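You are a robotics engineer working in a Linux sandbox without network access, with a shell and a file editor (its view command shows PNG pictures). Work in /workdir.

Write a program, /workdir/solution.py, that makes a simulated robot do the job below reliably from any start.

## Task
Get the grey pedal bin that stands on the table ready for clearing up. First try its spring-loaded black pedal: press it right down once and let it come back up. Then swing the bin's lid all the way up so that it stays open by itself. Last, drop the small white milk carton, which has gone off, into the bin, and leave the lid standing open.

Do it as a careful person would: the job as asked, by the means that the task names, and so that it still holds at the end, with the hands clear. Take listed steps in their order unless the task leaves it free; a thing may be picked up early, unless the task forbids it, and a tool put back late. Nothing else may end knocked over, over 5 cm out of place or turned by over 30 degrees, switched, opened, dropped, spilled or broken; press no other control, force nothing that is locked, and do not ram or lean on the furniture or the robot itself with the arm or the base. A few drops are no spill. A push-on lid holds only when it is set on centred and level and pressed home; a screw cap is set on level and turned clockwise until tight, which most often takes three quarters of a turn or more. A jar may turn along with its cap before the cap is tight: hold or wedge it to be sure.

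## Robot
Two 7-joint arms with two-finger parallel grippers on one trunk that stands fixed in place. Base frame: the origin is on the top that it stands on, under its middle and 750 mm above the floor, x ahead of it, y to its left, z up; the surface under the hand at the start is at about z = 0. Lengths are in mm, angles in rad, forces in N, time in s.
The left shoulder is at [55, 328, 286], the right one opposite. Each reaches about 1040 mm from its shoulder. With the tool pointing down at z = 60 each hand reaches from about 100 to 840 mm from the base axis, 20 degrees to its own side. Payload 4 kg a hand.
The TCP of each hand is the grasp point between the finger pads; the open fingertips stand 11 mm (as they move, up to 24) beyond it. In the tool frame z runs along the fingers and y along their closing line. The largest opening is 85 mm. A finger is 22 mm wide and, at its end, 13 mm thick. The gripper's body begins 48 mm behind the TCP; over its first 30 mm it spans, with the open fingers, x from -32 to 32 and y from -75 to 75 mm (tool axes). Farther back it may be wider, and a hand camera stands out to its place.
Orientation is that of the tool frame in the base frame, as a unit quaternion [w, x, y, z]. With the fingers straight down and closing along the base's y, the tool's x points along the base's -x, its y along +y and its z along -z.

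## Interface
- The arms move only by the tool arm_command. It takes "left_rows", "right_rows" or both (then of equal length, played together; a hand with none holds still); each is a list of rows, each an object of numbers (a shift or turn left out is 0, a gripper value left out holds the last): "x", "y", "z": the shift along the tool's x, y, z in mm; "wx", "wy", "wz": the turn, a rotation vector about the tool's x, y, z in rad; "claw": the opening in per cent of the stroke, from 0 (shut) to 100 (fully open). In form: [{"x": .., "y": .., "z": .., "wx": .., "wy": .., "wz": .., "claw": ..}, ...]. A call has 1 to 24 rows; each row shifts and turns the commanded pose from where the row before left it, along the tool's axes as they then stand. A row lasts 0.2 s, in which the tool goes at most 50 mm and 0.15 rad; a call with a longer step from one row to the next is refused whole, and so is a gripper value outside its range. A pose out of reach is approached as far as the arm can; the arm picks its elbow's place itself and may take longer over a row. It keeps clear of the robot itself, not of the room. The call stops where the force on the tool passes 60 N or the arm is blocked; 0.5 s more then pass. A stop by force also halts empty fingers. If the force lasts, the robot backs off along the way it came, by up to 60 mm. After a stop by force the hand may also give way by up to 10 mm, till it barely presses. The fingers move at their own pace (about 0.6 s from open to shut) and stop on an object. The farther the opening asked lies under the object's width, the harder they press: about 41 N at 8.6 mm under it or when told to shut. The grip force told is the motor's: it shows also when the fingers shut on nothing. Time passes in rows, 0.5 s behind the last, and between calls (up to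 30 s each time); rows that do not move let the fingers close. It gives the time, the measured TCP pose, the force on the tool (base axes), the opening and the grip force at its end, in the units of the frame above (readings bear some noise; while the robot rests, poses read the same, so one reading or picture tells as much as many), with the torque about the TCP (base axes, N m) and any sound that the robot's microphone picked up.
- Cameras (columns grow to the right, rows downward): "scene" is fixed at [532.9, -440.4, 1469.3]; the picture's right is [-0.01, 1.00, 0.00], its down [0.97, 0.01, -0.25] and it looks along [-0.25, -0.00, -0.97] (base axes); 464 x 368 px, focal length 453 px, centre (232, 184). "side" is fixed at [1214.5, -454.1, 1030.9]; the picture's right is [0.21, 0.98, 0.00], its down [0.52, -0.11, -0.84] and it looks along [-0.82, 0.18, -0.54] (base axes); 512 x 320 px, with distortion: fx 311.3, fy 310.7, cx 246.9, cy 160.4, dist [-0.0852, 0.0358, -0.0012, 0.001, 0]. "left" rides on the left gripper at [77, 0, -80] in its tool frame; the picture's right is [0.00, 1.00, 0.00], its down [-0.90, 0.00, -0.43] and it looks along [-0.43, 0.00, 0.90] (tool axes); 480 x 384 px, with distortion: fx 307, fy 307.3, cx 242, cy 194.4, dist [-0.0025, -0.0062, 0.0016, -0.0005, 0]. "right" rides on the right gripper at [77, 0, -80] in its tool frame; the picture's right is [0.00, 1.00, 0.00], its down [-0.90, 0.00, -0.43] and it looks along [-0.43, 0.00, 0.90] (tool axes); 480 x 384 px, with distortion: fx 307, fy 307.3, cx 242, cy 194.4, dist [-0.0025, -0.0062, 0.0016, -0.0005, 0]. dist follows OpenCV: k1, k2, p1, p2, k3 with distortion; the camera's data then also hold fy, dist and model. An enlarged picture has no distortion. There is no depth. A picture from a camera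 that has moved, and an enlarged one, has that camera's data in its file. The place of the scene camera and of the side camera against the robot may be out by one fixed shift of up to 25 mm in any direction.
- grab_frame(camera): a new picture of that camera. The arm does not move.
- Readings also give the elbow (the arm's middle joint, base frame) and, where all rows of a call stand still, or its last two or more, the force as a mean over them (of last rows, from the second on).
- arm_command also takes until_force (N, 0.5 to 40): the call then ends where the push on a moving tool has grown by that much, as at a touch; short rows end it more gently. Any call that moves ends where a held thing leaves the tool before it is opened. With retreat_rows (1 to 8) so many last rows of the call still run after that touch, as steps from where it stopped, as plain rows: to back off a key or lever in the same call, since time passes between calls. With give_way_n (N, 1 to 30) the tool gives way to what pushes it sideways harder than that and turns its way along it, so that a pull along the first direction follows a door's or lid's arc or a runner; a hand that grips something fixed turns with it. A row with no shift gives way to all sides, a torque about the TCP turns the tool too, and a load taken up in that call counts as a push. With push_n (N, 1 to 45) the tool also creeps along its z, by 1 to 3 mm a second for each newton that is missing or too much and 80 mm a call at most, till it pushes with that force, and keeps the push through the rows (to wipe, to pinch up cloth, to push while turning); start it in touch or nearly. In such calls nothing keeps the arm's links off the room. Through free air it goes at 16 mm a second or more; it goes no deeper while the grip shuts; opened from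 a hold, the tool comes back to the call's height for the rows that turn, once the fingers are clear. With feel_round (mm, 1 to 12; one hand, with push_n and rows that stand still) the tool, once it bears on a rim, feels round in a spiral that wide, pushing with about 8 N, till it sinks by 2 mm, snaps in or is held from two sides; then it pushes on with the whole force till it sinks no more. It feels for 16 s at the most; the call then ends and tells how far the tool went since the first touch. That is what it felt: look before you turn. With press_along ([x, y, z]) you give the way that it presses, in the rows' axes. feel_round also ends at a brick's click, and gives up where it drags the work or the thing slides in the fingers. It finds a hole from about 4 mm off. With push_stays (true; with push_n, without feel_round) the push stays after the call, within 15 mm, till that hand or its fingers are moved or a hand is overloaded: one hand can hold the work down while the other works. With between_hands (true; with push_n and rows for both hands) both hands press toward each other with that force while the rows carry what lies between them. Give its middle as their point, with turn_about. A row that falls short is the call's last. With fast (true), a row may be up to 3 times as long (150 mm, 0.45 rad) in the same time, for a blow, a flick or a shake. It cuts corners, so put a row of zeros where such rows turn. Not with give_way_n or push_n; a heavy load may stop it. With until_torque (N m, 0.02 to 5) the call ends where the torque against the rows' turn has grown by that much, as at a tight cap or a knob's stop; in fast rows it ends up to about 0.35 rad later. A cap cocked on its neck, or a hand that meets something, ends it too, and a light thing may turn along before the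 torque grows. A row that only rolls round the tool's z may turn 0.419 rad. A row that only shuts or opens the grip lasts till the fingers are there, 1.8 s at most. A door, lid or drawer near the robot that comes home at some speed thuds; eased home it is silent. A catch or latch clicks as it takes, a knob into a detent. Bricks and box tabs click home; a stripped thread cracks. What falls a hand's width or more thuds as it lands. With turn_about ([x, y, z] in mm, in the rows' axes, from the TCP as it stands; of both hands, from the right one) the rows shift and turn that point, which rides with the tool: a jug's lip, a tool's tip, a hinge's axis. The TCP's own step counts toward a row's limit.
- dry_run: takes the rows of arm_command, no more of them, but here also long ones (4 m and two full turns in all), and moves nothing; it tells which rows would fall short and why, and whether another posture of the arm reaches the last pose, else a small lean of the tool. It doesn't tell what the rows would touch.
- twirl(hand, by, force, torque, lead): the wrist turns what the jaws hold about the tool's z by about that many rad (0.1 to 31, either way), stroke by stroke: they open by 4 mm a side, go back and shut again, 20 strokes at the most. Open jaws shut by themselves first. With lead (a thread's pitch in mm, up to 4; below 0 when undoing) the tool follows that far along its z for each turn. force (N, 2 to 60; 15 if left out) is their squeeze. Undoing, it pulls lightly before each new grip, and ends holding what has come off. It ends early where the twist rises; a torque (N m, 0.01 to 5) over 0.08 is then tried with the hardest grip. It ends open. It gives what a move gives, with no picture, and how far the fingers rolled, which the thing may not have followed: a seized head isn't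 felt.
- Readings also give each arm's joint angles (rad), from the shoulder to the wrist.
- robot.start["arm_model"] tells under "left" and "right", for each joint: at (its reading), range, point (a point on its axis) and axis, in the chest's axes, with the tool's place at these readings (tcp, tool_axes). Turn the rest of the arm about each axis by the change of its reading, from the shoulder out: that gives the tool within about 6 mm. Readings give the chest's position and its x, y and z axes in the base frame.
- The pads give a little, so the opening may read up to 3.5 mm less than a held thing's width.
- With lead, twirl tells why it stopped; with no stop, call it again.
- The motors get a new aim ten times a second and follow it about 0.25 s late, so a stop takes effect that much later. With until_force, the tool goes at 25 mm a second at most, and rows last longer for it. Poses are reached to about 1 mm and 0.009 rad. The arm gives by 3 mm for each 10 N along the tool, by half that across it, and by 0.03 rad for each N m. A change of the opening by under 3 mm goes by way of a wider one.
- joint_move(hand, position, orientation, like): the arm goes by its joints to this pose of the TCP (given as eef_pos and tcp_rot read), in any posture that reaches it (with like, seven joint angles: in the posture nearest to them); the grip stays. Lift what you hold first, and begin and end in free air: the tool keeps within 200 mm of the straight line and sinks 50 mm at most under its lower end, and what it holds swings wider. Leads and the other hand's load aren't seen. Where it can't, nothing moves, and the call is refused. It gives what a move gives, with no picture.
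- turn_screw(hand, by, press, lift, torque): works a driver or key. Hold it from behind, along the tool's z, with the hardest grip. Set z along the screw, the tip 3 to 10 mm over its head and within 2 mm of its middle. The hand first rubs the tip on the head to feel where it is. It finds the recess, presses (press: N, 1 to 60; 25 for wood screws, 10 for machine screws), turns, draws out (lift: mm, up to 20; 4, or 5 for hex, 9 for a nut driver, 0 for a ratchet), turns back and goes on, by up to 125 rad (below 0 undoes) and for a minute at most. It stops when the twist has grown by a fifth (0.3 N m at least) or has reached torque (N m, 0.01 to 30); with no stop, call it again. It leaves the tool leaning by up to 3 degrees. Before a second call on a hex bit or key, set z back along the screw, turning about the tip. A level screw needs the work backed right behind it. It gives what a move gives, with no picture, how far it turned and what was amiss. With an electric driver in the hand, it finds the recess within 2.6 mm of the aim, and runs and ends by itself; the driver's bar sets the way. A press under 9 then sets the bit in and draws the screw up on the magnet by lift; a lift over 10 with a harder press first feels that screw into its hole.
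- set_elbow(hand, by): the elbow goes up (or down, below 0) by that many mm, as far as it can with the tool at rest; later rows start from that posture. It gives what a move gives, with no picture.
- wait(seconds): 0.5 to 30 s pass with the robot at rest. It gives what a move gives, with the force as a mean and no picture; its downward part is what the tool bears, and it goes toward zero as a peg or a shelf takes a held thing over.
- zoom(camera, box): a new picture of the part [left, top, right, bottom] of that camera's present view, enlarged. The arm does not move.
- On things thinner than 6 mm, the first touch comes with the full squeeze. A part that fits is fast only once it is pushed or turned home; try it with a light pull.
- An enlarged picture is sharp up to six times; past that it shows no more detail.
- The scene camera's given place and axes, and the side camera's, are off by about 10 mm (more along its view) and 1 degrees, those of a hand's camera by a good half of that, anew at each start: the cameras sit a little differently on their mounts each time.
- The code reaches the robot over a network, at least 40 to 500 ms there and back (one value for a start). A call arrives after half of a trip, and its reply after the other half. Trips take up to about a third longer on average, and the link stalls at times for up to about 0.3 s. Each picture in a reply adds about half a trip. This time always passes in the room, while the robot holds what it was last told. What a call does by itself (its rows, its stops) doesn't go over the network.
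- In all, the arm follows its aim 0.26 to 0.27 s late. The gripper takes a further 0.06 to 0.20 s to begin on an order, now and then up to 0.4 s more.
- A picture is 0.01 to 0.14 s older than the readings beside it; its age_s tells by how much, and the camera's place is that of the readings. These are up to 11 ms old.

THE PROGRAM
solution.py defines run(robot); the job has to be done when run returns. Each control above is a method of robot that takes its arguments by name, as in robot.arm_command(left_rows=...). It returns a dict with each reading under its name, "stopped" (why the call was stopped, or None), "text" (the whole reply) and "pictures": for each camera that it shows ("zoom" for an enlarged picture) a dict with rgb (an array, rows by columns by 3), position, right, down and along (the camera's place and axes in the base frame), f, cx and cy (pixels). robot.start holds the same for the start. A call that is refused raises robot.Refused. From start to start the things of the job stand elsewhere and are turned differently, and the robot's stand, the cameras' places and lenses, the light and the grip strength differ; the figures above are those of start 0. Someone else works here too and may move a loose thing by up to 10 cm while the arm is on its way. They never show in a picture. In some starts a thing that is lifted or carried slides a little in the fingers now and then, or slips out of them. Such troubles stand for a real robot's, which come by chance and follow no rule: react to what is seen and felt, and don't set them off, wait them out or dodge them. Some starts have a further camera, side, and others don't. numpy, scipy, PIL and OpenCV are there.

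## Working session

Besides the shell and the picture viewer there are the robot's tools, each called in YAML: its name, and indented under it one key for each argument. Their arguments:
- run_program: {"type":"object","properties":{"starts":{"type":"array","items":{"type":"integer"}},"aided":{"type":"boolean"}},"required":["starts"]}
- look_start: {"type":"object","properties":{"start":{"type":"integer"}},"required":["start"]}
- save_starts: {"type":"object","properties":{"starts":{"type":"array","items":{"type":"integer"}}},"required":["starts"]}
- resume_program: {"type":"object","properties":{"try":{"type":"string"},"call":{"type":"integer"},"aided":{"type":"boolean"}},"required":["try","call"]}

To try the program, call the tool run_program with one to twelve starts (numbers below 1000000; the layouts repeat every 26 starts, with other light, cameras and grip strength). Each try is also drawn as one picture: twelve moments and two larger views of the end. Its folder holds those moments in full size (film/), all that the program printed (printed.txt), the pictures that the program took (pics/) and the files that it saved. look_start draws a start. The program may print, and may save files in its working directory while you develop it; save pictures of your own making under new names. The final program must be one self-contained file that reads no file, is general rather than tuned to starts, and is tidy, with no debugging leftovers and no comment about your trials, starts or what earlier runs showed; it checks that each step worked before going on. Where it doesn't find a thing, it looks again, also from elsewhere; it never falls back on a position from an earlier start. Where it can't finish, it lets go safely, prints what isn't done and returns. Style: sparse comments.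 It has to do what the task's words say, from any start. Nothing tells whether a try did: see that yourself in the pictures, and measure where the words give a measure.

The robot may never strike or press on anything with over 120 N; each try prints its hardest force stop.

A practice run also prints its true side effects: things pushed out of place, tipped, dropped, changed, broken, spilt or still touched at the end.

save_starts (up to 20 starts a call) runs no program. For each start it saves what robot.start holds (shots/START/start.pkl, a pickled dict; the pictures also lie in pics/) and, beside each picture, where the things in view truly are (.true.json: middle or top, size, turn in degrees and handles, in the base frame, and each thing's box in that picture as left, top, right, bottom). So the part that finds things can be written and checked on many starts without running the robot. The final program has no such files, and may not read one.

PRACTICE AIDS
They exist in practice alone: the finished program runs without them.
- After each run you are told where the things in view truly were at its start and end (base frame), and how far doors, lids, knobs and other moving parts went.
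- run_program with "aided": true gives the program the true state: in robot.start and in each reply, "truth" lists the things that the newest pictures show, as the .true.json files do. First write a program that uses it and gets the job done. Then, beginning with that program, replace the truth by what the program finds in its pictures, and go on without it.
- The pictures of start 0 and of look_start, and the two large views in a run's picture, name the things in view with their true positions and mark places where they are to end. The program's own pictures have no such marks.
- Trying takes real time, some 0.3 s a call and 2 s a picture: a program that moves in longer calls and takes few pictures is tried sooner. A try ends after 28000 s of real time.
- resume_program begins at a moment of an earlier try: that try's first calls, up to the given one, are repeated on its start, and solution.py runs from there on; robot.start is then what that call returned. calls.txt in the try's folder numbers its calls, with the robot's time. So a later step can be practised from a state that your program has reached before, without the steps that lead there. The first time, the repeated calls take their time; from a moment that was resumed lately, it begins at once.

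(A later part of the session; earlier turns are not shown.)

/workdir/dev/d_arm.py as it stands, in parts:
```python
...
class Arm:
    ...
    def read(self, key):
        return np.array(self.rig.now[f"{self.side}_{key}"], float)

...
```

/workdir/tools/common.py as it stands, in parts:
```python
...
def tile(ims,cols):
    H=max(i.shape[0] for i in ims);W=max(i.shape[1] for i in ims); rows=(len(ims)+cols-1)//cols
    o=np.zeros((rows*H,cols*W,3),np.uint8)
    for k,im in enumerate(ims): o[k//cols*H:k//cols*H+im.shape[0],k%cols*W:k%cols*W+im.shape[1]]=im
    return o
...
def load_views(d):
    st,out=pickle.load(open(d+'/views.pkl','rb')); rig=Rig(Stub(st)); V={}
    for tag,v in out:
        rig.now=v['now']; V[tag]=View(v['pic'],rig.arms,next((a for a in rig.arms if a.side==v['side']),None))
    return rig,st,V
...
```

```bash
cd /workdir; cat dev/d_arm.py
```

```text
# ---------------------------------------------------------------- moving

CAMERA = np.array([77.0, 0.0, -80.0])
SIGHT = unit([-0.33, 0.0, 0.94])


class Arm:
    def __init__(self, rig, side):
        self.rig, self.side, self.other = rig, side, None
        self.kin = Kinematics(rig.now, side)
        self.load = np.zeros((0, 4))
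        self.mount, self.doubt = np.zeros(6), MOUNT_DOUBT
        self.aim = self.p, self.R

    def read(self, key):
        return np.array(self.rig.now[f"{self.side}_{key}"], float)

    @property
    def q(self):
        return self.read("joint angles")

    @property
    def p(self):
        return self.read("eef_pos")

    @property
    def R(self):
        return Rotation.from_quat(np.roll(self.read("tcp_rot"), -1)).as_matrix()

    @property
    def width(self):
        return float(self.read("gripper_width"))

    def body(self, Q=None, opening=None):
        hand = tool_spheres(np.clip(self.width if opening is None else opening, 0, 85))
        on_tool = np.vstack([hand[:-FINGERS], self.load, hand[-FINGERS:]])
        return self.kin.spheres(self.q if Q is None else Q, on_tool)

    def clearance(self, Q, opening=None, touching=False, **room):
        """Least free distance of each posture; with touching, the fingers are left out."""
        C, radii = self.body(Q, opening)
        gap = self.rig.room.gaps(C, radii, **room)
        gap[:, :2] = np.inf
        others, sizes = self.other.body()
        apart = cdist(C[:, 2:].reshape(-1, 3), others[0]) - sizes
        gap[:, 2:] = np.minimum(gap[:, 2:], apart.min(1).reshape(len(C), -1) - radii[2:] - 50)
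        trunk = np.concatenate([C[:, :1] * [1, 1, 0.4], C[:, :5]], 1)
        apart = np.linalg.norm(C[:, 12:, None] - trunk[:, None], axis=-1) - np.r_[50, radii[:5]]
        gap[:, 12:] = np.minimum(gap[:, 12:], apart.min(2) - radii[12:])
        return gap[:, :-FINGERS if touching else None].min(1)

    def effort(self, Q):
        """Cost of a posture: the way there, a low elbow, joints near their ends."""
        elbow = self.kin.forward(Q)[2][:, 3, 2]
        return (np.abs(Q - self.q) @ [1, 1, 1, 1, 0.7, 0.7, 0.4] + np.maximum(480 - elbow, 0) / 80
                + 10 * np.maximum(0.3 - self.kin.slack(Q), 0))

    def postures(self, p, R, seeds, margin=0.15):
        """Postures that reach the given poses, with the index of the pose for each."""
        p, R = np.reshape(p, (-1, 3)), np.reshape(R, (-1, 3, 3))
        wrist = np.linalg.norm(p - 310 * R[:, :, 2] - self.kin.shoulder, axis=1)
        index = np.repeat(np.flatnonzero((wrist > 240) & (wrist < 730)), seeds)
        if not len(index):
            return np.zeros((0, 7)), index
        Q = self.rig.rng.uniform(self.kin.low, self.kin.high, (len(index), 7)) * [1, 0.5, 1, 1, 1, 0.9, 1]
        Q[1::2] = self.q + self.rig.rng.normal(0, 0.6, Q[1::2].shape)
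        Q[::seeds] = self.q
        Q, reached = self.kin.inverse(p[index], R[index], Q, margin)
        return Q[reached], index[reached]

    def tracks(self, P, R, seeds=6):
        """Postures along each of the tool paths P, R that the arm can follow, with the index of the path."""
        Q, index = self.postures(P[:, 0], R[:, 0], seeds)
        track = Q[:, None]
        for k in range(1, P.shape[1]):
            Q, reached = self.kin.inverse(P[index, k], R[index, k], track[:, -1], 0.1, 8)
            track, index = np.concatenate([track, Q[:, None]], 1)[reached], index[reached]
        return track, index

    def route(self, goal, margin=35.0, lean=None, tries=300):
        """Free postures from here to the goal (RRT-connect, then shortened), or None."""
        start, rng = self.q, self.rig.rng
        ends = self.clearance(np.array([start, goal])) - 2

        def free_part(a, b):
            Q = np.linspace(a, b, int(np.abs(b - a).max() / 0.03) + 2)
            away = np.linalg.norm(Q[:, None] - [start, goal], axis=2)
            good = self.clearance(Q) >= np.minimum(margin, (ends + 30 * away).min(1))
            if lean is not None:
                good &= -self.kin.forward(Q)[1][:, 2, 2] > np.cos(lean)
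            return (b, True) if good.all() else (Q[max(np.argmin(good) - 3, 0)], False)

        def grow(tree, target):
            k = int(np.argmin(np.linalg.norm(np.array([n[0] for n in tree]) - target, axis=1)))
            node, arrived = free_part(tree[k][0], target)
            tree.append((node, tree[k]))
            return arrived

        def branch(node):
            return branch(node[1]) + [node[0]] if node else []

        trees = [[(start, None)], [(goal, None)]]
        joined = grow(trees[0], goal)
        for k in range(tries):
            if joined:
                break
            sample = start + (goal - start) * rng.random() + rng.normal(0, 0.25 + k / 250, 7)
            grow(trees[k % 2], np.clip(sample, self.kin.low + 0.15, self.kin.high - 0.15))
            joined = grow(trees[1 - k % 2], trees[k % 2][-1][0])
        if not joined:
            return None
        path = branch(trees[0][-1]) + branch(trees[1][-1])[-2::-1]
        for _ in range(3 if len(path) > 2 else 0):
            dense = [a + (b - a) * t for a, b in zip(path, path[1:]) for t in (0, 0.25, 0.5, 0.75)] + [goal]
            path, i = [dense[0]], 0
            while i < len(dense) - 1:
                i = next(j for j in range(len(dense) - 1, i, -1) if j == i + 1 or free_part(dense[i], dense[j])[1])
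                path.append(dense[i])
        return path

    def hops(self, a, b):
        """Splits a joint move till the tool stays near the straight line."""
        tcp = self.kin.forward(np.linspace(a, b, 9))[0]
        bulge = np.linalg.norm(tcp - np.linspace(tcp[0], tcp[-1], 9), axis=1).max()
        if bulge < 50 and min(tcp[0, 2], tcp[-1, 2]) - tcp[:, 2].min() < 20 and np.abs(b - a)[:6].max() < 1.1:
            return [b]
        return self.hops(a, (a + b) / 2) + self.hops((a + b) / 2, b)

    def hop(self, q):
        tcp, tool, _, _ = self.kin.forward(q)
        quaternion = np.roll(Rotation.from_matrix(tool[0]).as_quat(), 1)
        try:
            stopped = self.rig.call("joint_move", hand=self.side, position=tcp[0].tolist(),
                                    orientation=quaternion.tolist(), like=q.tolist())
        except self.rig.robot.Refused:
            print("REFUSED", self.q, q)  # DEV
            return False
        self.aim = (self.p, self.R) if stopped else (tcp[0], tool[0])
        if stopped or np.abs(self.body()[0] - self.body(q)[0]).max() >= 30: print("OFF", stopped, self.q, q)  # DEV
        return not stopped and np.abs(self.body()[0] - self.body(q)[0]).max() < 30

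    def travel(self, goal, **limits):
        """Goes to a posture through free air; tells whether it got there."""
        for _ in range(2):
            holding, path = self.holding, self.route(goal, **limits)
            if path is None:
                return False
            if all(self.hop(q) for a, b in zip(path, path[1:]) for q in self.hops(a, b)):
                return True
            if holding and not self.holding:
                return False
        return False

    def follow(self, poses, step=30.0, **options):
        """Straight moves of the tool through the poses; gives the reason for a stop, or None."""
        (p, R), rows = self.aim, []
        for goal, goal_R in poses:
            spin, shift = rotvec(R.T @ goal_R), goal - p
            n = int(max(np.linalg.norm(shift) / step, np.linalg.norm(spin) / 0.1)) + 1
            for _ in range(n):
                rows.append(dict(zip(("x", "y", "z", "wx", "wy", "wz"), (np.r_[R.T @ shift, spin] / n).tolist())))
                R = R @ Rotation.from_rotvec(spin / n).as_matrix()
            p = goal
        for k in range(0, len(rows), 24):
            stopped = self.rig.call("arm_command", **{f"{self.side}_rows": rows[k:k + 24]}, **options)
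            if stopped:
                self.aim = self.p, self.R
                return stopped
        self.aim = (p, R) if np.linalg.norm(p - self.p) < 15 else (self.p, self.R)
        return None

    def shift(self, by, **options):
        return self.follow([(self.aim[0] + by, self.aim[1])], **options)

    def grip(self, opening):
        self.rig.call("arm_command", **{f"{self.side}_rows": [{"claw": float(np.clip(opening / 0.85, 0, 100))}]})

    @property
    def holding(self):
        return len(self.load) > 0 and self.width > 30


class Rig:
    """The robot with its newest readings."""

    def __init__(self, robot):
        self.robot, self.now = robot, robot.start
        self.room = Room()
        self.rng = np.random.default_rng(0)
        self.arms = [Arm(self, "left"), Arm(self, "right")]
        self.arms[0].other, self.arms[1].other = self.arms[::-1]

    def call(self, name, **args):
        self.now = getattr(self.robot, name)(**args)
        return self.now["stopped"]

    def nearest_first(self, point):
        return sorted(self.arms, key=lambda arm: np.linalg.norm((arm.kin.shoulder - point)[:2]))

    def view(self, camera, picture=None):
        picture = picture or self.robot.grab_frame(camera=camera)["pictures"][camera]
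        return View(picture, self.arms, next((arm for arm in self.arms if arm.side == camera), None))

    def look_at(self, target, arms, distance, elevation, cost=None):
        """A hand camera's view of the target from a free place within the given ranges, or None."""
        n = 260
        for arm in arms:
            rise, bearing = self.rng.uniform(*elevation, n) * DEG, self.rng.uniform(-np.pi, np.pi, n)
            away = np.column_stack([np.cos(bearing) * np.cos(rise), np.sin(bearing) * np.cos(rise), np.sin(rise)])
            eyes = target + away * self.rng.uniform(*distance, (n, 1))
            R = np.array([tool_frame(-a, self.rng.normal(size=3) + UP) for a in away]) @ tool_frame(SIGHT, [1, 0, 0]).T
            rays = target + (eyes - target)[:, None] * np.linspace(0.1, 1, 12)[:, None]
            others, sizes = arm.other.body()
            seen = (cdist(rays.reshape(-1, 3), others[0]) - sizes).reshape(n, -1).min(1) > 60
            if self.room.bin is not None and np.linalg.norm(self.room.bin.local(target)[:2]) > 190:
                seen &= self.room.bin_gap(rays, self.room.lid).min(1) > 30
            eyes, R = eyes[seen], R[seen]
            Q, index = arm.postures(eyes - R @ CAMERA, R, 3)
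            if not len(Q):
                continue
            free = arm.clearance(Q)
            total = 0.5 * arm.effort(Q) + np.maximum(70 - free, 0) / 20 + (cost(eyes, R)[index] if cost else 0)
            for k in [k for k in np.argsort(total) if free[k] > 40][:3]:
                if arm.travel(Q[k]):
                    return self.view(arm.side)
        return None
```

```bash
cd /workdir; cat dev/e_see.py dev/f_find.py dev/x_dev.py dev/y_guard.py
```

```text
# ---------------------------------------------------------------- seeing
# A thing's pose is (x, y, z, yaw). Its shape gives, for eyes in its own frame, samples of the edges in sight:
# points, directions along the edge, directions to the brighter side (zero: either) and weights.

MOUNT_DOUBT = np.array([5.0, 5.0, 5.0, 0.012, 0.012, 0.012])


def spin(v, yaw):
    c, s = np.cos(yaw), np.sin(yaw)
    return np.stack(np.broadcast_arrays(c * v[..., 0] - s * v[..., 1], s * v[..., 0] + c * v[..., 1], v[..., 2]), -1)


def join(parts):
    parts = [np.broadcast_arrays(p, t, b, np.asarray(w, float)[..., None]) for p, t, b, w in parts]
    points, along, bright, weight = (np.concatenate(x, 1) for x in zip(*parts))
    return points, along, bright, weight[..., 0]


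def box_edges(eyes, centre, half, count, top=1.0, sides=1.0, bright=0.0, inner=0.0):
    """Outline of a box, and with the weight inner the edges between its top and its sides."""
    centre, half, I, parts = np.array(centre, float), np.array(half, float), np.eye(3), []
    for axis, a, b in ((0, 2, 1), (1, 2, 0), (2, 0, 1)):
        for sa, sb in ((1, 1), (1, -1), (-1, 1), (-1, -1)):
            seen_a, seen_b = (s * (eyes[:, k] - centre[k]) > half[k] for s, k in ((sa, a), (sb, b)))
            middle = sa * half[a] * I[a] + sb * half[b] * I[b]
            points = centre + middle + np.linspace(-0.7, 0.7, count)[:, None] * half * I[axis]
            if a == 2 and sa > 0:
                weight, inward = top * seen_a * np.where(seen_b, inner, 1), -sb * I[b]
            else:
                weight, inward = sides * (seen_a != seen_b), -middle
            parts.append((points[None], I[axis], bright * inward, weight[:, None]))
    return parts


def ring(eyes, radius, z, count):
    """Points round a level circle, outward and along it, and how far out of the circle the eyes stand there."""
    angle = (np.arange(count) + 0.5) * 2 * np.pi / count
    out = np.column_stack([np.cos(angle), np.sin(angle), 0 * angle])[None]
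    return out * radius + z * UP, out, np.cross(UP, out), eyes @ out[0].T - radius


def bin_edges(eyes, count=48, body=True, handles=True, shut=True):
    found = []
    distance = np.linalg.norm(eyes - 200 * UP, axis=1)[:, None]
    if body:
        bearing, reach = np.arctan2(eyes[:, 1], eyes[:, 0]), np.hypot(eyes[:, 0], eyes[:, 1])
        for sign in (1, -1):
            angle = bearing + sign * np.arccos(np.minimum(WALL / reach, 1))
            out = np.column_stack([np.cos(angle), np.sin(angle), 0 * angle])[:, None]
            heights = np.linspace(50, 310, count // 4)[:, None] * UP
            found.append((out * WALL + heights, UP, 0.0, np.clip((reach[:, None] - 150) / 80, 0, 1)))
        # Foot ring, and the dark band under the lid.
        for radius, z, way, least in [(WALL, 24, 1, 0.15), (123.5, 337.5, -1, 0.2)] + [(125, 348, 1, 0)] * shut:
            points, out, along, facing = ring(eyes, radius, z, count)
            free = (np.abs(out[..., 0]) < 0.92) | (not handles)
            found.append((points, along, way * UP - 0.3 * out * (least == 0), (facing > least * distance) & free))
        # The lid's outline runs along a ring where the slopes above and below it face different ways.
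        for radius, z, below, above in [(125, 355.5, 0, 0.97), (109.5, 370.5, 0.97, 5.5)] * shut:
            points, out, along, facing = ring(eyes, radius, z, count)
            height = eyes[:, 2:] - z
            found.append((points, along, 0.0, (facing + below * height < 0) & (facing + above * height > 0)))
    if handles:
        boxes = [([150, 0, 36.5], [21, 45, 9])] + [([134, 0, 352], [10, 35, 2])] * shut
        points, along, bright, weight = join([e for box in boxes for e in box_edges(eyes, *box, count // 10)])
        sight = eyes[:, None] - points
        near = np.maximum(-(points * sight)[..., :2].sum(-1) / (sight[..., :2] ** 2).sum(-1), 0)
        near = np.clip((BIN_HEIGHT + 18 - points[..., 2]) / sight[..., 2], 0, near)
        passes = np.linalg.norm((points + near[..., None] * sight)[..., :2], axis=-1)
        found.append((points, along, bright, weight * (passes > BIN_RADIUS + 1) * (points[..., 0] > 125)))
    return join(found)


def carton_edges(eyes, half, count=6):
    return join(box_edges(eyes, [0, 0, half[2]], half, count, sides=0.5, bright=1.0, inner=0.7))


class View:
    """A picture with its camera; the robot's own arms are masked out."""

    def __init__(self, picture, arms, arm):
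        self.arm, self.picture, self.slopes = arm, picture, {}
        self.eye = np.array(picture["position"], float)
        self.axes = Rotation.from_matrix(np.column_stack([picture[k] for k in ("right", "down", "along")])).as_matrix()
        self.focal = np.array([picture["f"], picture.get("fy", picture["f"])])
        self.middle = np.array([picture["cx"], picture["cy"]]) - 0.5
        self.dist = np.array(picture.get("dist", np.zeros(5)), float)
        self.rgb = picture["rgb"].astype(np.float32)
        self.light = np.log(self.rgb @ np.float32([0.7, 0.3, 0]) + 12)
        rows, columns = self.light.shape
        u, v = np.meshgrid(np.arange(1.5, columns, 4), np.arange(1.5, rows, 4))
        K = np.array([[self.focal[0], 0, self.middle[0]], [0, self.focal[1], self.middle[1]], [0, 0, 1]])
        rays = cv2.undistortPoints(np.dstack([u, v]).reshape(-1, 1, 2), K, self.dist)[:, 0]
        rays = unit(np.column_stack([rays, np.ones(len(rays))])) @ self.axes.T
        hidden = np.zeros(len(rays), bool)
        for other in arms:
            C, radii = other.body()
            C, radii = C[0] - self.eye, radii + (0 if arm else 8)
            if other is arm:
                keep = np.r_[:LINKS - 3, len(radii) - FINGERS - len(arm.load) - 2:len(radii)]
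                C, radii = C[keep], radii[keep] + 7
            ahead = rays @ C.T
            hidden |= ((ahead > 0) & ((C ** 2).sum(1) - ahead ** 2 < radii ** 2)).any(1)
        self.open = cv2.resize(np.uint8(~hidden).reshape(u.shape), (columns, rows), interpolation=cv2.INTER_NEAREST)
        self.open[:3], self.open[-3:], self.open[:, :3], self.open[:, -3:] = 0, 0, 0, 0
        self.dark = np.percentile(self.light[self.open > 0], 20)
        smooth = cv2.GaussianBlur(self.rgb, (0, 0), 1.5)
        pale = smooth.min(2) > 0.6 * smooth.max(2)
        self.white = np.float32(pale & (cv2.GaussianBlur(self.light, (0, 0), 1.5) > self.dark + 0.5))

    @property
    def mount(self):
        return self.arm.mount if self.arm else np.zeros(6)

    def project(self, points, mount=None):
        mount = self.mount if mount is None else mount
        c = ((points - self.eye) @ self.axes - mount[:3]) @ Rotation.from_rotvec(mount[3:]).as_matrix()
        depth = np.maximum(c[..., 2], 1e-3)
        x, y = np.clip(c[..., 0] / depth, -1.5, 1.5), np.clip(c[..., 1] / depth, -1.5, 1.5)
        k1, k2, p1, p2, k3 = self.dist
        r = x * x + y * y
        scale = 1 + r * (k1 + r * (k2 + r * k3)) + 2 * p1 * y + 2 * p2 * x
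        return np.stack([x * scale + p2 * r, y * scale + p1 * r], -1) * self.focal + self.middle

    def sample(self, image, pixels):
        flat = np.float32(pixels).reshape(-1, 2)
        padded = np.vstack([flat, np.zeros((1024 - len(flat) % 1024, 2), np.float32)]).reshape(-1, 1024, 2)
        values = cv2.remap(image, padded, None, cv2.INTER_LINEAR)
        return values.reshape(-1, *image.shape[2:])[:len(flat)].reshape(pixels.shape[:-1] + image.shape[2:])

    def slope(self, blur):
        """Gradient of the log brightness, scaled to the height of a sharp step."""
        blur = round(max(blur, 0.8), 1)
        if blur not in self.slopes:
            smooth = cv2.GaussianBlur(self.light, (0, 0), blur)
            self.slopes[blur] = np.dstack(np.gradient(smooth)[::-1]) * np.float32(2.5 * np.hypot(blur, 1))
        return self.slopes[blur]

    def edges(self, shape, poses, mount=None):
        """The shape's edge samples in the picture: own points, pixels, normals, signedness, weights in and out of sight."""
        origin, yaw = poses[:, None, :3], poses[:, 3:]
        local, along, bright, weight = shape(spin(self.eye - origin, -yaw)[:, 0])
        used = weight.any(0)
        local, along, bright, weight = local[:, used], along[:, used], bright[:, used], weight[:, used]
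        points, along, bright = origin + spin(local, yaw), spin(along, yaw), spin(bright, yaw)
        pixels = self.project(points, mount)
        across = np.cross(points - self.eye, along)
        side = np.sign((across * bright).sum(-1))
        normal = (across @ self.axes[:, :2]) * np.where(side == 0, 1, side)[..., None]
        normal /= np.linalg.norm(normal, axis=-1, keepdims=True) + 1e-9
        return local, pixels, normal, side != 0, weight * self.sample(self.open, pixels), weight

    def score(self, shape, poses, blur=1.0, mount=None, contrast=0.25):
        """How well the edges in sight show (0 to 1) at each pose, and what share of them is in sight."""
        scores, shares = [], []
        for k in range(0, len(poses), 2000):
            _, pixels, normal, signed, weight, whole = self.edges(shape, poses[k:k + 2000], mount)
            slope = self.sample(self.slope(blur), pixels)
            step = (slope * normal).sum(-1)
            aligned = (step ** 2 / ((slope ** 2).sum(-1) + 1e-6)) ** 2
            strength = np.tanh(np.where(signed, np.maximum(step, 0), np.abs(step)) / contrast)
            scores.append((weight * aligned * strength).sum(1) / (weight.sum(1) + 1e-6))
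            shares.append(weight.sum(1) / (whole.sum(1) + 1e-6))
        return np.concatenate(scores), np.concatenate(shares)

    def match(self, shape, pose, mount, reach):
        """For each edge sample, the best edge of the picture within reach pixels."""
        local, pixels, normal, signed, weight, _ = (x[0] for x in self.edges(shape, pose[None], mount))
        offsets = np.arange(-reach, reach + 0.1, 0.25)
        line = pixels[:, None] + offsets[:, None] * normal[:, None]
        slope = self.sample(self.slope(1.0), line)
        step = (slope * normal[:, None]).sum(-1)
        step = np.where(signed[:, None], step, np.abs(step)) * step ** 2 / ((slope ** 2).sum(-1) + 1e-6)
        peak = np.zeros_like(step, bool)
        peak[:, 1:-1] = (step[:, 1:-1] >= step[:, :-2]) & (step[:, 1:-1] > step[:, 2:])
        value = peak * np.tanh(np.maximum(step, 0) / 0.4) * np.exp(-0.7 * (offsets / reach) ** 2)
        k, best = np.arange(len(step)), value.argmax(1)
        weight = weight * np.minimum(2 * value[k, best], 1) * (step[k, best] > 0.06)
        return tuple(x[weight > 0] for x in (local, line[k, best], normal, weight))


def solve(views, matches, pose, mounts, doubt, softness):
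    """Pose and camera mounts that bring the matched edges together."""
    arms = list(mounts)

    def residuals(x):
        out = [(x[:4] - pose * [1, 1, 0, 1]) / doubt]
        for k, arm in enumerate(arms):
            mount = x[4 + 6 * k:10 + 6 * k]
            out.append((mount - arm.mount) / arm.doubt if arm else mount / (3 * MOUNT_DOUBT))
            for view, (local, pixels, normal, weight) in zip(views, matches):
                if view.arm is arm:
                    miss = ((view.project(x[:3] + spin(local, x[3]), mount) - pixels) * normal).sum(1)
                    out.append(np.sign(miss) * softness * np.sqrt(weight * np.log1p((miss / softness) ** 2)) / 1.5)
        return np.concatenate(out)

    start = np.concatenate([pose] + [mounts[arm] for arm in arms])
    x = least_squares(residuals, start, x_scale=np.r_[5, 5, 5, 0.03, np.tile(MOUNT_DOUBT, len(arms))], max_nfev=15).x
    return x[:4], {arm: x[4 + 6 * k:10 + 6 * k] for k, arm in enumerate(arms)}


def fit(views, shape, poses, doubt, reaches=(6, 4, 3)):
    """Fits each view alone from its own first guess, then all together; gives pose, mounts and each view's score."""
    matches = []
    for view, pose in zip(views, poses):
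        mounts = {view.arm: view.mount}
        for reach in reaches:
            match = view.match(shape, pose, mounts[view.arm], reach)
            pose, mounts = solve([view], [match], pose, mounts, doubt, reach / 3)
        matches.append(match)
    mounts = {view.arm: view.mount for view in views}
    for softness in (8, 2, 1):
        pose, mounts = solve(views, matches, pose, mounts, doubt, softness)
        if softness == 2:
            matches = [view.match(shape, pose, mounts[view.arm], 3) for view in views]
    return pose, mounts, np.array([view.score(shape, pose[None], 1.3, mounts[view.arm]) for view in views])[..., 0]


def grid(centre, radius, step, yaws):
    span = np.arange(-(radius // step), radius // step + 1) * step
    x, y, yaw = (a.ravel() for a in np.meshgrid(span, span, yaws, indexing="ij"))
    return np.column_stack([x + centre[0], y + centre[1], 0 * x, yaw])[np.hypot(x, y) <= radius]


# ---------------------------------------------------------------- finding

def table_grid(step):
    x, y = np.meshgrid(np.arange(-100, 1100, step), np.arange(-1200, 1200, step), indexing="ij")
    reach = np.hypot(x - 60, np.abs(y) - 330)
    return np.dstack([x, y]).astype(float), (reach > 110) & (reach < 950)


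def plainness(view, spots, radius, z, blur):
    """How even and how light a level disc over each spot looks (0 to 1)."""
    disc = np.array([heading(a) * radius * r for k, r in enumerate((0.45, 0.9)) for a in np.arange(5) * 1.257 + k])
    pixels = view.project(np.column_stack([spots, np.full(len(spots), z)])[:, None] + disc)
    seen = view.sample(view.open, pixels) + 1e-6
    even = np.exp(-(np.linalg.norm(view.sample(view.slope(blur), pixels), axis=-1) / 0.5) ** 2)
    light = np.clip((view.sample(view.light, pixels) - view.dark) / 0.5, 0, 1)
    return (even * light * seen).sum(1) / seen.sum(1) * (seen.max(1) > 0.5)


def bin_evidence(view, step=12):
    spots, usable = table_grid(step)
    usable[usable] = plainness(view, spots[usable], 100, 370, 1.0) > 0.3
    poses = np.pad(spots[usable], ((0, 0), (0, 2)))
    evidence = np.zeros(usable.shape)
    if len(poses):
        blur = 0.4 * step * view.focal[0] / max(view.eye[2] - 250, 300)
        score, share = view.score(partial(bin_edges, count=32, handles=False), poses, blur)
        evidence[usable] = (score * plainness(view, poses[:, :2], 100, 370, 1.0) - 0.2) * np.sqrt(share)
    return evidence


def carton_scores(view, spots, half, step):
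    """The best score over all turns at each spot, with that turn."""
    yaws = np.arange(0, 180, 15 if half == STANDING else 10) * DEG
    top = plainness(view, spots, 12, 2 * half[2], 1.0) if half == STANDING else np.ones(len(spots))
    pixels = view.project(np.column_stack([spots, np.full(len(spots), 2 * half[2])]))
    likely = (top > 0.3) & (view.sample(view.white, pixels) > 0.5) & (view.sample(view.open, pixels) > 0)
    best, yaw = np.zeros(len(spots)), np.zeros(len(spots))
    if likely.any():
        poses = np.pad(np.repeat(spots[likely], len(yaws), 0), ((0, 0), (0, 2)))
        poses[:, 3] = np.tile(yaws, likely.sum())
        blur = 0.4 * step * view.focal[0] / max(view.eye[2] - 2 * half[2], 150)
        score, share = view.score(partial(carton_edges, half=half, count=3), poses, blur)
        score = (score * np.minimum(share + 0.2, 1)).reshape(-1, len(yaws))
        best[likely], yaw[likely] = score.max(1) * np.minimum(top[likely] + 0.3, 1), yaws[score.argmax(1)]
    return best, yaw


def carton_evidence(view, half, step=6):
    spots, usable = table_grid(step)
    evidence = np.zeros(usable.shape)
    evidence[usable] = np.maximum(carton_scores(view, spots[usable], half, step)[0] - 0.25, 0)
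    return evidence


def peaks(evidences, views, step, count=6):
    """The places that the views speak for most, each view with leeway for its camera's errors."""
    total = 0
    for evidence, view in zip(evidences, views):
        leeway = (12 if view.arm else 25) / step
        size = 2 * int(2 * leeway) + 1
        offsets = np.arange(size) - size // 2
        drop = 0.04 * (offsets[:, None] ** 2 + offsets ** 2) / leeway ** 2
        total = total + np.maximum(grey_dilation(evidence, structure=-drop), 0) ** 2
    spots, found = table_grid(step)[0], []
    for _ in range(count):
        k = np.unravel_index(total.argmax(), total.shape)
        if total[k] > 0:
            found.append((spots[k], total[k]))
        total = np.where(np.linalg.norm(spots - spots[k], axis=2) < 70, 0, total)
    return found

np.set_printoptions(precision=2,suppress=True,linewidth=220)
def truth(rep,name):
    T=rep['truth']
    for t in (T if isinstance(T,list) else T['things']):
        if t['name']==name: return t
def true_bin(rep):
    l=truth(rep,'pedal bin lid'); a=np.array(l['axis']); f=np.cross(UP,a); f/=np.linalg.norm(f)
    c=np.array(l['pivot'])+125*f
    return Bin(c[0],c[1],np.arctan2(f[1],f[0]))
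def show(arm,tag=''):
    l=arm.rig.now; d=arm.side
    print(tag,'t',l['time'],'p',l[d+'_eef_pos'],'F',l[d+'_force'],'w',l[d+'_gripper_width'],'q',l[d+'_joint angles'],'stop',l['stopped'], '|', l['text'].split('chest axes')[1].split(']]')[1].strip()[:200])

import signal as _sig, os as _os, threading as _th, sys as _sys
def _guard():
    print('DEV GUARD: out of real time'); _sys.stdout.flush(); _os._exit(3)
_t=_th.Timer(600,_guard); _t.daemon=True; _t.start()
```

```bash
cd /workdir; cat dev/e3.py; echo ------; cat dev/e5.py; echo -----; cat tools/mock.py; echo ----; cat tools/common.py
```

```text
TIP=np.array([[x,y,24.] for x in(-11,11) for y in(-13,13)])
def best_path(arm,P,R,seeds,score):
    """P (n,k,3), R (n,k,3,3)"""
    Q,i=arm.postures(P[:,0],R[:,0],seeds=seeds,margin=0.2)
    T=[Q]
    for k in range(1,P.shape[1]):
        q,ok=arm.kin.inverse(P[i,k],R[i,k],T[-1],margin=0.1,steps=10)
        T=[t[ok] for t in T]+[q[ok]]; i=i[ok]
    T=np.stack(T,1)
    s=score(T,i); o=np.argsort(-s)
    return T[o],i[o],s[o]
def run(robot):
    rig=Rig(robot); b=rig.room.bin=true_bin(robot.start); m=np.array(truth(robot.start,'milk carton')['centre']); rig.room.carton=m
    arm=rig.arms[0] if b.centre[1]>0 else rig.arms[1]; rng=rig.rng
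    log=[]
    arm.grip(0); show(arm,'shut')
    n=150; az=rng.uniform(-70,70,n)*DEG; tilt=rng.uniform(20,40,n)*DEG; roll=rng.uniform(-1.5,1.5,n)
    Rs=np.array([tool_frame(-(heading(b.yaw+a)*np.sin(t)+UP*np.cos(t)),b.front)@turn(UP,r) for a,t,r in zip(az,tilt,roll)])
    low=(Rs@TIP.T)[:,2].min(1)
    P=np.stack([b.point([152,0,0])-Rs[:,:,2]*[24,24,0]+(z-low)[:,None]*UP for z in(100,60,44,14)],1); R=np.repeat(Rs[:,None],4,1)
    def score(T,i):
        c=np.min([arm.clearance(T[:,k],touching=True,lid=l*DEG) for k in range(4) for l in(0,30,60,90)],0)
        return np.minimum(c,20)+40*np.minimum(arm.kin.slack(T).min(1),0.4)-np.abs(T[:,0]-arm.q).sum(1)-10*tilt[i]
    T,i,s=best_path(arm,P,R,8,score)
    for k in range(3):
        print('pedal',s[k],az[i[k]]/DEG,tilt[i[k]]/DEG,roll[i[k]]/DEG,arm.clearance(T[k],touching=True),T[k,0])
        if arm.travel(T[k,0]): break
    show(arm,'above'); P=P[i[k]]; R=R[i[k],0]
    arm.follow([(P[2]+6*UP,R)]); show(arm,'near')
    for j in range(20):
        st=arm.follow([(P[2]+(6-2.5*(j+1))*UP,R)])
        print('dz %.1f'%(arm.p[2]-P[2][2]),arm.read('force'),st,rig.now['text'].split('chest axes')[1].split(']]')[1].strip()[:200])
        if st or np.linalg.norm(arm.read('force'))>40: break
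    robot.grab_frame(camera='side')
    arm.follow([(P[0],R)],step=5); show(arm,'back')
    # lid
    n=200; yaw=rng.uniform(-65,65,n)*DEG; yaw2=np.clip(yaw+rng.normal(0,15,n)*DEG,-65*DEG,65*DEG); pitch=rng.uniform(0,12,n)*DEG; pitch2=rng.uniform(-30,30,n)*DEG; roll=rng.choice([0,np.pi/2,-np.pi/2],n)
    angles=np.r_[0,0,np.arange(0,97,8)]*DEG
    P=np.zeros((n,len(angles),3)); R=np.zeros((n,len(angles),3,3))
    for j in range(n):
        for k,a in enumerate(angles):
            t=a/LID_OPEN; y=yaw[j]+t*(yaw2[j]-yaw[j]); pt=pitch[j]+t*(pitch2[j]-pitch[j])
            R[j,k]=tool_frame(-heading(b.yaw+y)*np.cos(pt)+UP*np.sin(pt),UP)@turn(UP,roll[j])
            spot=b.on_lid([133,0,348],a); out=b.on_lid([134,0,348],a)-spot; nrm=b.on_lid([133,0,349],a)-spot; side=b.R[:,1]
            c=TIP@R[j,k].T
            P[j,k]=spot-nrm*(c@nrm).max()-side*(c@side).mean()-out*((c@out).min() if k<3 else (c@out)[np.argmax(c@(nrm-0.01*out))])
    P[:,0]+=50*b.front-12*UP; P[:,1]-=12*UP
    def score(T,i):
        c=np.min([arm.clearance(T[:,k],touching=True,lid=min(a,LID_OPEN)) for k,a in enumerate(angles)],0)
        return np.minimum(c,15)+40*np.minimum(arm.kin.slack(T).min(1),0.4)-0.5*np.abs(T[:,0]-arm.q).sum(1)-2*np.abs(np.diff(T,axis=1)).sum((1,2))-5*np.abs(yaw[i])
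    T,i,s=best_path(arm,P,R,8,score)
    for k in range(3):
        j=i[k]; print('lid',s[k],yaw[j]/DEG,yaw2[j]/DEG,pitch[j]/DEG,pitch2[j]/DEG,roll[j]/DEG,T[k,0],T[k,-1])
        if arm.travel(T[k,0]): break
    show(arm,'before')
    for kk in range(1,len(angles)):
        st=arm.follow([(P[j,kk],R[j,kk])],step=12)
        print(round(angles[kk]/DEG),arm.read('force'),'err',arm.p-P[j,kk],'q',arm.q,'dq',arm.q-T[k,kk],'cl',arm.clearance(arm.q,touching=True,lid=angles[kk]),st,rig.now['text'].split('chest axes')[1].split(']]')[1].strip()[:200])
        if kk%4==0: r=robot.grab_frame(camera='side'); print('   lid',(truth(r,'pedal bin lid') or {}).get('now'))
        if st or np.linalg.norm(arm.read('force'))>15: break
    arm.shift(100*b.front); r=robot.grab_frame(camera='side'); print(truth(r,'pedal bin lid'))
------
class View:
    def __init__(s,pic,arms,arm):
        s.d=dict(pic=pic,side=arm and arm.side,now={k:v for k,v in arms[0].rig.now.items() if k not in('pictures','truth')}); s.R=arm and arm.R; s.eye=np.array(pic['position'])
def run(robot):
    import pickle
    rig=Rig(robot); b=true_bin(robot.start); mt=truth(robot.start,'milk carton'); m=np.array(mt['centre']); out=[]
    def keep(tag,v):
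        if v is None: print('none',tag)
        else: out.append((tag,v.d))
        return v
    for c in robot.start['pictures']: keep('start_'+c,rig.view(c,robot.start['pictures'][c]))
    v0=keep('bin0',rig.look_at(b.centre+[*rig.rng.normal(0,20,2),280],rig.nearest_first(b.centre),(450,600),(50,80)))
    keep('scene1',rig.view('scene'))
    rig.room.bin=b; rig.room.carton=m; arm=rig.nearest_first(b.centre)[0]; Rs=[v0.R]
    for k in (1,2):
        def cost(eyes,R):
            L=b.local(eyes); az=np.abs(np.arctan2(L[:,1],L[:,0]))
            return 3*az-1.5*np.min([np.linalg.norm(rotvec(R@r.T),axis=1) for r in Rs],0)
        v=keep('bin%d'%k,rig.look_at(b.point([100,0,250]),[arm],(330,480),(30,62),cost))
        if v: Rs.append(v.R)
    eyes0=[]
    for k in (0,1):
        cost=lambda eyes,R: sum(-np.minimum(np.linalg.norm(eyes-e,axis=1),300)/60 for e in eyes0)+0*eyes[:,0]
        v=keep('carton%d'%k,rig.look_at(m+[*rig.rng.normal(0,20,2),0],[arm,arm.other],((380,480),(280,360))[k],(50,80),cost))
        if v: eyes0.append(v.eye)
    st={k:v for k,v in robot.start.items() if k not in('pictures',)}
    pickle.dump((st,out),open('views.pkl','wb'))
-----
# kinematic stand-in for the robot: catches crashes and planning failures offline
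import pickle, json, glob, sys, copy, numpy as np, time
from scipy.spatial.transform import Rotation
def load_truth(i):
    T={}
    for f in glob.glob(f'/workdir/shots/{i}/pics/*.true.json'):
        for t in json.load(open(f))['things']: T.setdefault(t['name'],t)
    return list(T.values())
class Mock:
    class Refused(Exception): pass
    def __init__(s,ns,i):
        s.start=pickle.load(open(f'/workdir/shots/{i}/start.pkl','rb')); s.start['truth']=load_truth(i)
        s.now={k:v for k,v in s.start.items() if k!='pictures'}; s.kin={d:ns['Kinematics'](s.start,d) for d in('left','right')}; s.calls=0; s.trace=[]
    def put(s,d,q):
        p,R,_,_=s.kin[d].forward(np.array(q)); s.now=dict(s.now); s.now[d+'_joint angles']=[round(float(a),3) for a in q]
        s.now[d+'_eef_pos']=p[0].round(1).tolist(); s.now[d+'_tcp_rot']=np.roll(Rotation.from_matrix(R[0]).as_quat(),1).tolist(); s.now['stopped']=None; s.trace.append((d,np.array(q)))
    def joint_move(s,hand,position,orientation,like):
        s.calls+=1; s.put(hand,like); return s.now
    def arm_command(s,left_rows=None,right_rows=None,**kw):
        s.calls+=1
        for d,rows in(('left',left_rows),('right',right_rows)):
            if not rows: continue
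            q=np.array(s.now[d+'_joint angles']); p,R,_,_=s.kin[d].forward(q); p,R=p[0],R[0]
            for r in rows:
                p=p+R@[r.get(k,0) for k in'xyz']; R=R@Rotation.from_rotvec([r.get('w'+k,0) for k in'xyz']).as_matrix()
                Q,ok=s.kin[d].inverse(p,R,q,0.0); q=Q[0]
                if not ok[0]: print('MOCK short')
                s.put(d,q)
                if 'claw' in r: s.now[d+'_gripper_width']=r['claw']*0.85
        return s.now
    def wait(s,seconds): return s.now
    def zoom(s,camera,box): return {'pictures':{'zoom':s.start['pictures'][camera]},'text':'','truth':s.start['truth']}
    def grab_frame(s,camera): return {'pictures':{camera:s.start['pictures'][camera]},'text':'','truth':s.start['truth']}
if __name__=='__main__':
    for i in sys.argv[1:]:
        ns={}; exec(compile(open('/workdir/solution.py').read(),'solution.py','exec'),ns)
        m=Mock(ns,int(i)); t=time.time(); ns['run'](m); print('calls',m.calls,'cpu',time.time()-t)
----
import pickle, json, glob, sys, os, time
for f in ('a_base','b_kin','c_world','d_arm','e_see','f_find','x_dev'): exec(open(f'/workdir/dev/{f}.py').read())
def loadpic(path):
    j=json.load(open(path.replace('.png','.json')))
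    p={k:(np.array(v,float) if isinstance(v,list) else v) for k,v in j.items()}
    p['rgb']=cv2.imread(path)[:,:,::-1].copy(); return p
def proj(pic,X):
    d=X-pic['position']; c=np.stack([d@pic['right'],d@pic['down'],d@pic['along']],-1)
    x,y=c[...,0]/c[...,2],c[...,1]/c[...,2]
    if 'dist' in pic:
        k1,k2,p1,p2,k3=pic['dist']; r=x*x+y*y; g=1+k1*r+k2*r*r+k3*r**3
        x,y=x*g+2*p1*x*y+p2*(r+2*x*x),y*g+p1*(r+2*y*y)+2*p2*x*y
    return np.stack([pic['f']*x+pic['cx'],pic.get('fy',pic['f'])*y+pic['cy']],-1)
BA=Bin(250,-570,np.pi/2); BB=Bin(551.7,721.3,-np.pi/4)
def tile(ims,cols):
    H=max(i.shape[0] for i in ims);W=max(i.shape[1] for i in ims); rows=(len(ims)+cols-1)//cols
    o=np.zeros((rows*H,cols*W,3),np.uint8)
    for k,im in enumerate(ims): o[k//cols*H:k//cols*H+im.shape[0],k%cols*W:k%cols*W+im.shape[1]]=im
    return o
from functools import partial
class Stub:
    def __init__(s,start): s.start=start
def load_views(d):
    st,out=pickle.load(open(d+'/views.pkl','rb')); rig=Rig(Stub(st)); V={}
    for tag,v in out:
        rig.now=v['now']; V[tag]=View(v['pic'],rig.arms,next((a for a in rig.arms if a.side==v['side']),None))
    return rig,st,V
def draw(view,shape,pose,mount=None,sc=2,crop=None):
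    im=cv2.resize(view.picture['rgb'][:,:,::-1],None,fx=sc,fy=sc,interpolation=cv2.INTER_CUBIC)
    im[cv2.resize(view.open,None,fx=sc,fy=sc)==0,1]//=2
    l,px,n,sg,w,_=(x[0] for x in view.edges(shape,pose[None],mount))
    for p,nn,s,ww in zip(px,n,sg,w):
        if ww>0:
            a=(p+0.5)*sc-0.5; t=np.array([-nn[1],nn[0]])*3
            cv2.line(im,tuple(((a-t)*16).astype(int)),tuple(((a+t)*16).astype(int)),(0,0,255) if s else (0,255,0),1,cv2.LINE_AA,4)
    if crop:
        c=(px.mean(0)*sc).astype(int); im=cv2.getRectSubPix(im,(crop,crop),tuple(map(float,c)))
    return im
```

View /workdir/start0/pics/000_side.png

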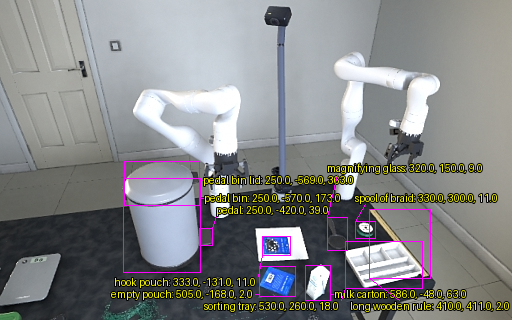

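View /workdir/start0/pics/000_scene.png

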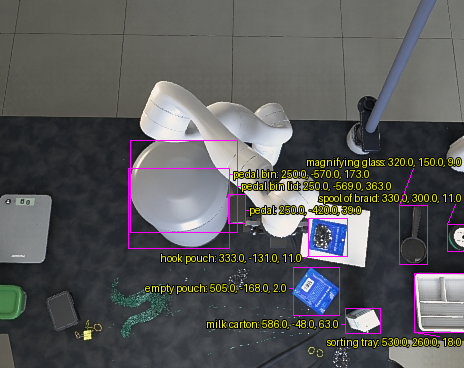

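```bash
cd /workdir; cat tools/coarse.py tools/rm.py tools/summ.py; ls runs; ls runs/009_start12 runs/009_start12/pics; cat shots/0/pics/*scene*.true.json | head -c 3000
```

```text
exec(open('tools/common.py').read())
sys.path.insert(0,'tools'); from mock import load_truth
ids=sorted(int(os.path.basename(d)) for d in glob.glob('shots/*'))[int(sys.argv[1])::int(sys.argv[2])]
for i in ids:
    st=pickle.load(open(f'shots/{i}/start.pkl','rb')); st['truth']=load_truth(i); rig=Rig(Stub(st)); b=true_bin(st); m=np.array(truth(st,'milk carton')['centre'][:2])
    t=time.time(); V=[rig.view(c,st['pictures'][c]) for c in('scene','left','right','side')]
    out='%3d'%i
    for name,f,step,true in(('bin',bin_evidence,12,b.centre[:2]),('carton',lambda v:carton_evidence(v,STANDING),6,m)):
        E=[f(v) for v in V]
        for n in(3,4):
            P=peaks(E[:n],V[:n],step); d=[np.linalg.norm(p-true) for p,s in P]; r=next((k for k,x in enumerate(d) if x<75),-1)
            other=max([s for k,(p,s) in enumerate(P) if d[k]>120] or [0])
            out+=' | %s r%2d e%3d %.2f/%.2f'%(name[0],r,d[r],P[r][1],other)
    print(out,'%.1fs'%(time.time()-t),flush=True)
import sys, glob, cv2, numpy as np, os
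# montage: rm.py out cols scale files...
out=sys.argv[1]; cols=int(sys.argv[2]); sc=float(sys.argv[3]); ims=[]
for f in sys.argv[4:]:
    im=cv2.imread(f); im=cv2.resize(im,None,fx=sc,fy=sc,interpolation=cv2.INTER_AREA if sc<1 else cv2.INTER_CUBIC)
    cv2.putText(im,'/'.join(f.split('/')[-3:]).replace('pics/','').replace('.png',''),(3,12),0,0.4,(0,255,255),1); ims.append(im)
H=max(i.shape[0] for i in ims);W=max(i.shape[1] for i in ims)
rows=(len(ims)+cols-1)//cols
o=np.zeros((rows*H,cols*W,3),np.uint8)
for k,im in enumerate(ims): o[k//cols*H:k//cols*H+im.shape[0],k%cols*W:k%cols*W+im.shape[1]]=im
cv2.imwrite('view/'+out+'.png',o)
import pickle, json, glob, sys, numpy as np
for i in range(int(sys.argv[1]),int(sys.argv[2])):
    s=pickle.load(open(f'shots/{i}/start.pkl','rb'))
    T={}
    for f in glob.glob(f'shots/{i}/pics/*.true.json'):
        for t in json.load(open(f))['things']:
            T.setdefault(t['name'],t)
    b=T.get('pedal bin');p=T.get('pedal');l=T.get('pedal bin lid');m=T.get('milk carton')
    print(i,len(s['pictures']),'R',s['right_eef_pos'],'cam',s['pictures']['scene']['position'], s['pictures']['scene']['f'], 'side', s['pictures'].get('side',{}).get('position'))
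    print('   bin',b and (b['centre'],b['yaw']),'ped',p and (p['centre'],p['axis']),'lid',l and (l['centre'],l['pivot']),'milk',m and (m['centre'],m['yaw'],m['tilt']), len(T))
003_start0
004_start0
005_start9
006_start3
006_start9
007_start3
007_start9
008_start0
008_start3
009_start12
009_start22
009_start45
009_start88
runs/009_start12:
calls.txt
film
film.png
pics
printed.txt
solution.py
views.pkl

runs/009_start12/pics:
000_left.json
000_left.png
000_right.json
000_right.png
000_scene.json
000_scene.png
000_side.json
000_side.png
003_left.json
003_left.png
004_scene.json
004_scene.png
009_left.json
009_left.png
012_left.json
012_left.png
014_left.json
014_left.png
017_left.json
017_left.png
{"time_s": 0.0, "things": [{"name": "pedal", "centre": [250.0, -420.0, 39.0], "handles": [[250.0, -417.0, 44.0]], "moves": "turns", "axis": [-1.0, 0.0, 0.0], "pivot": [250.0, -665.0, 36.0], "now": -0.0, "shut_open": [0.0, 6.0], "box": [228, 194, 245, 223]}, {"name": "pedal bin lid", "centre": [250.0, -569.0, 363.0], "handles": [[250.0, -433.0, 351.0]], "moves": "turns", "axis": [1.0, 0.0, 0.0], "pivot": [250.0, -695.0, 349.0], "now": -0.0, "shut_open": [0.0, 94.0], "box": [130, 140, 237, 232]}, {"name": "milk carton", "centre": [586.0, -48.0, 63.0], "size": [52.0, 57.0, 124.0], "yaw": -155.0, "tilt": 2, "foot_top_z": [0.0, 126.0], "box": [345, 308, 380, 333]}, {"name": "spool of braid", "centre": [330.0, 300.0, 11.0], "size": [84.0, 84.0, 22.0], "yaw": -98.0, "tilt": 0, "foot_top_z": [0.0, 22.0], "box": [447, 224, 464, 251]}, {"name": "long wooden rule", "centre": [410.0, 411.0, 2.0], "size": [410.0, 28.0, 3.0], "yaw": 0.0, "tilt": 0, "foot_top_z": [0.0, 3.0]}, {"name": "pedal bin", "centre": [250.0, -570.0, 173.0], "size": [250.0, 250.0, 345.0], "yaw": -180.0, "tilt": 0, "foot_top_z":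 [0.0, 345.0], "box": [128, 168, 229, 248]}, {"name": "sorting tray", "centre": [530.0, 260.0, 18.0], "size": [260.0, 170.0, 35.0], "yaw": -90.0, "tilt": 0, "foot_top_z": [0.0, 35.0], "box": [414, 273, 464, 332]}, {"name": "magnifying glass", "centre": [320.0, 150.0, 9.0], "size": [190.0, 83.0, 18.0], "yaw": -10.0, "tilt": 0, "foot_top_z": [0.0, 18.0], "handles": [[273.0, 158.0, 9.0]], "box": [399, 205, 427, 264]}, {"name": "hook rig", "centre": [555.0, -364.0, 0.0], "corners": [[556.0, -205.0, 0.0], [556.0, -205.0, 0.0], [537.0, -512.0, 0.0], [551.0, -506.0, 0.0]], "top_z": 1.0}, {"name": "hook pouch", "centre": [333.0, -131.0, 11.0], "corners": [[395.0, -83.0, 11.0], [293.0, -64.0, 11.0], [272.0, -175.0, 11.0], [373.0, -195.0, 11.0]], "top_z": 15.0, "box": [308, 218, 347, 256]}, {"name": "hook rig", "centre": [575.0, -353.0, 0.0], "corners": [[571.0, -203.0, 0.0], [571.0, -203.0, 0.0], [552.0, -498.0, 0.0], [552.0, -498.0, 0.0]], "top_z": 0.0}, {"name": "empty pouch", "centre": [505.0, -168.0, 2.0], "corners": [[576.0, -157.0, 3.0], [496.0, -97.0, 2.0], [429.0, -185.0, 3.0], [510.0, -246.0, 3.0]], "top_z": 5.0, "box": [293, 267, 339, 315]}]}
```

```bash
cd /workdir; head -c 5000 runs/008_start0/printed.txt | cut -c1-200; echo; echo ======; head -30 runs/008_start3/printed.txt | cut -c1-160
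```

```text
======
1 {None, 'it found no way there; nothing moved'} {None}
```

```bash
cd /workdir; ls runs/009_start{22,45,88}/pics | grep png | tr '\n' ' '; python3 - <<'E'
exec(open('tools/common.py').read())
ims=[]
for i in (12,22,45,88):
    rig,st,V=load_views(f'runs/009_start{i}')
    for k in ('bin0','scene1','bin1','bin2'):
        ims.append(cv2.resize(V[k].picture['rgb'][:,:,::-1],(400,320),interpolation=cv2.INTER_AREA))
cv2.imwrite('view/a.png',tile(ims,4))
E
```

```text
000_left.png 000_right.png 000_scene.png 000_side.png 006_right.png 007_scene.png 009_right.png 012_right.png 014_right.png 017_right.png 000_left.png 000_right.png 000_scene.png 000_side.png 006_right.png 008_scene.png 010_right.png 013_right.png 015_right.png 018_right.png 000_left.png 000_right.png 000_scene.png 000_side.png 006_right.png 007_scene.png 009_right.png 012_right.png 014_right.png 017_right.png 
```

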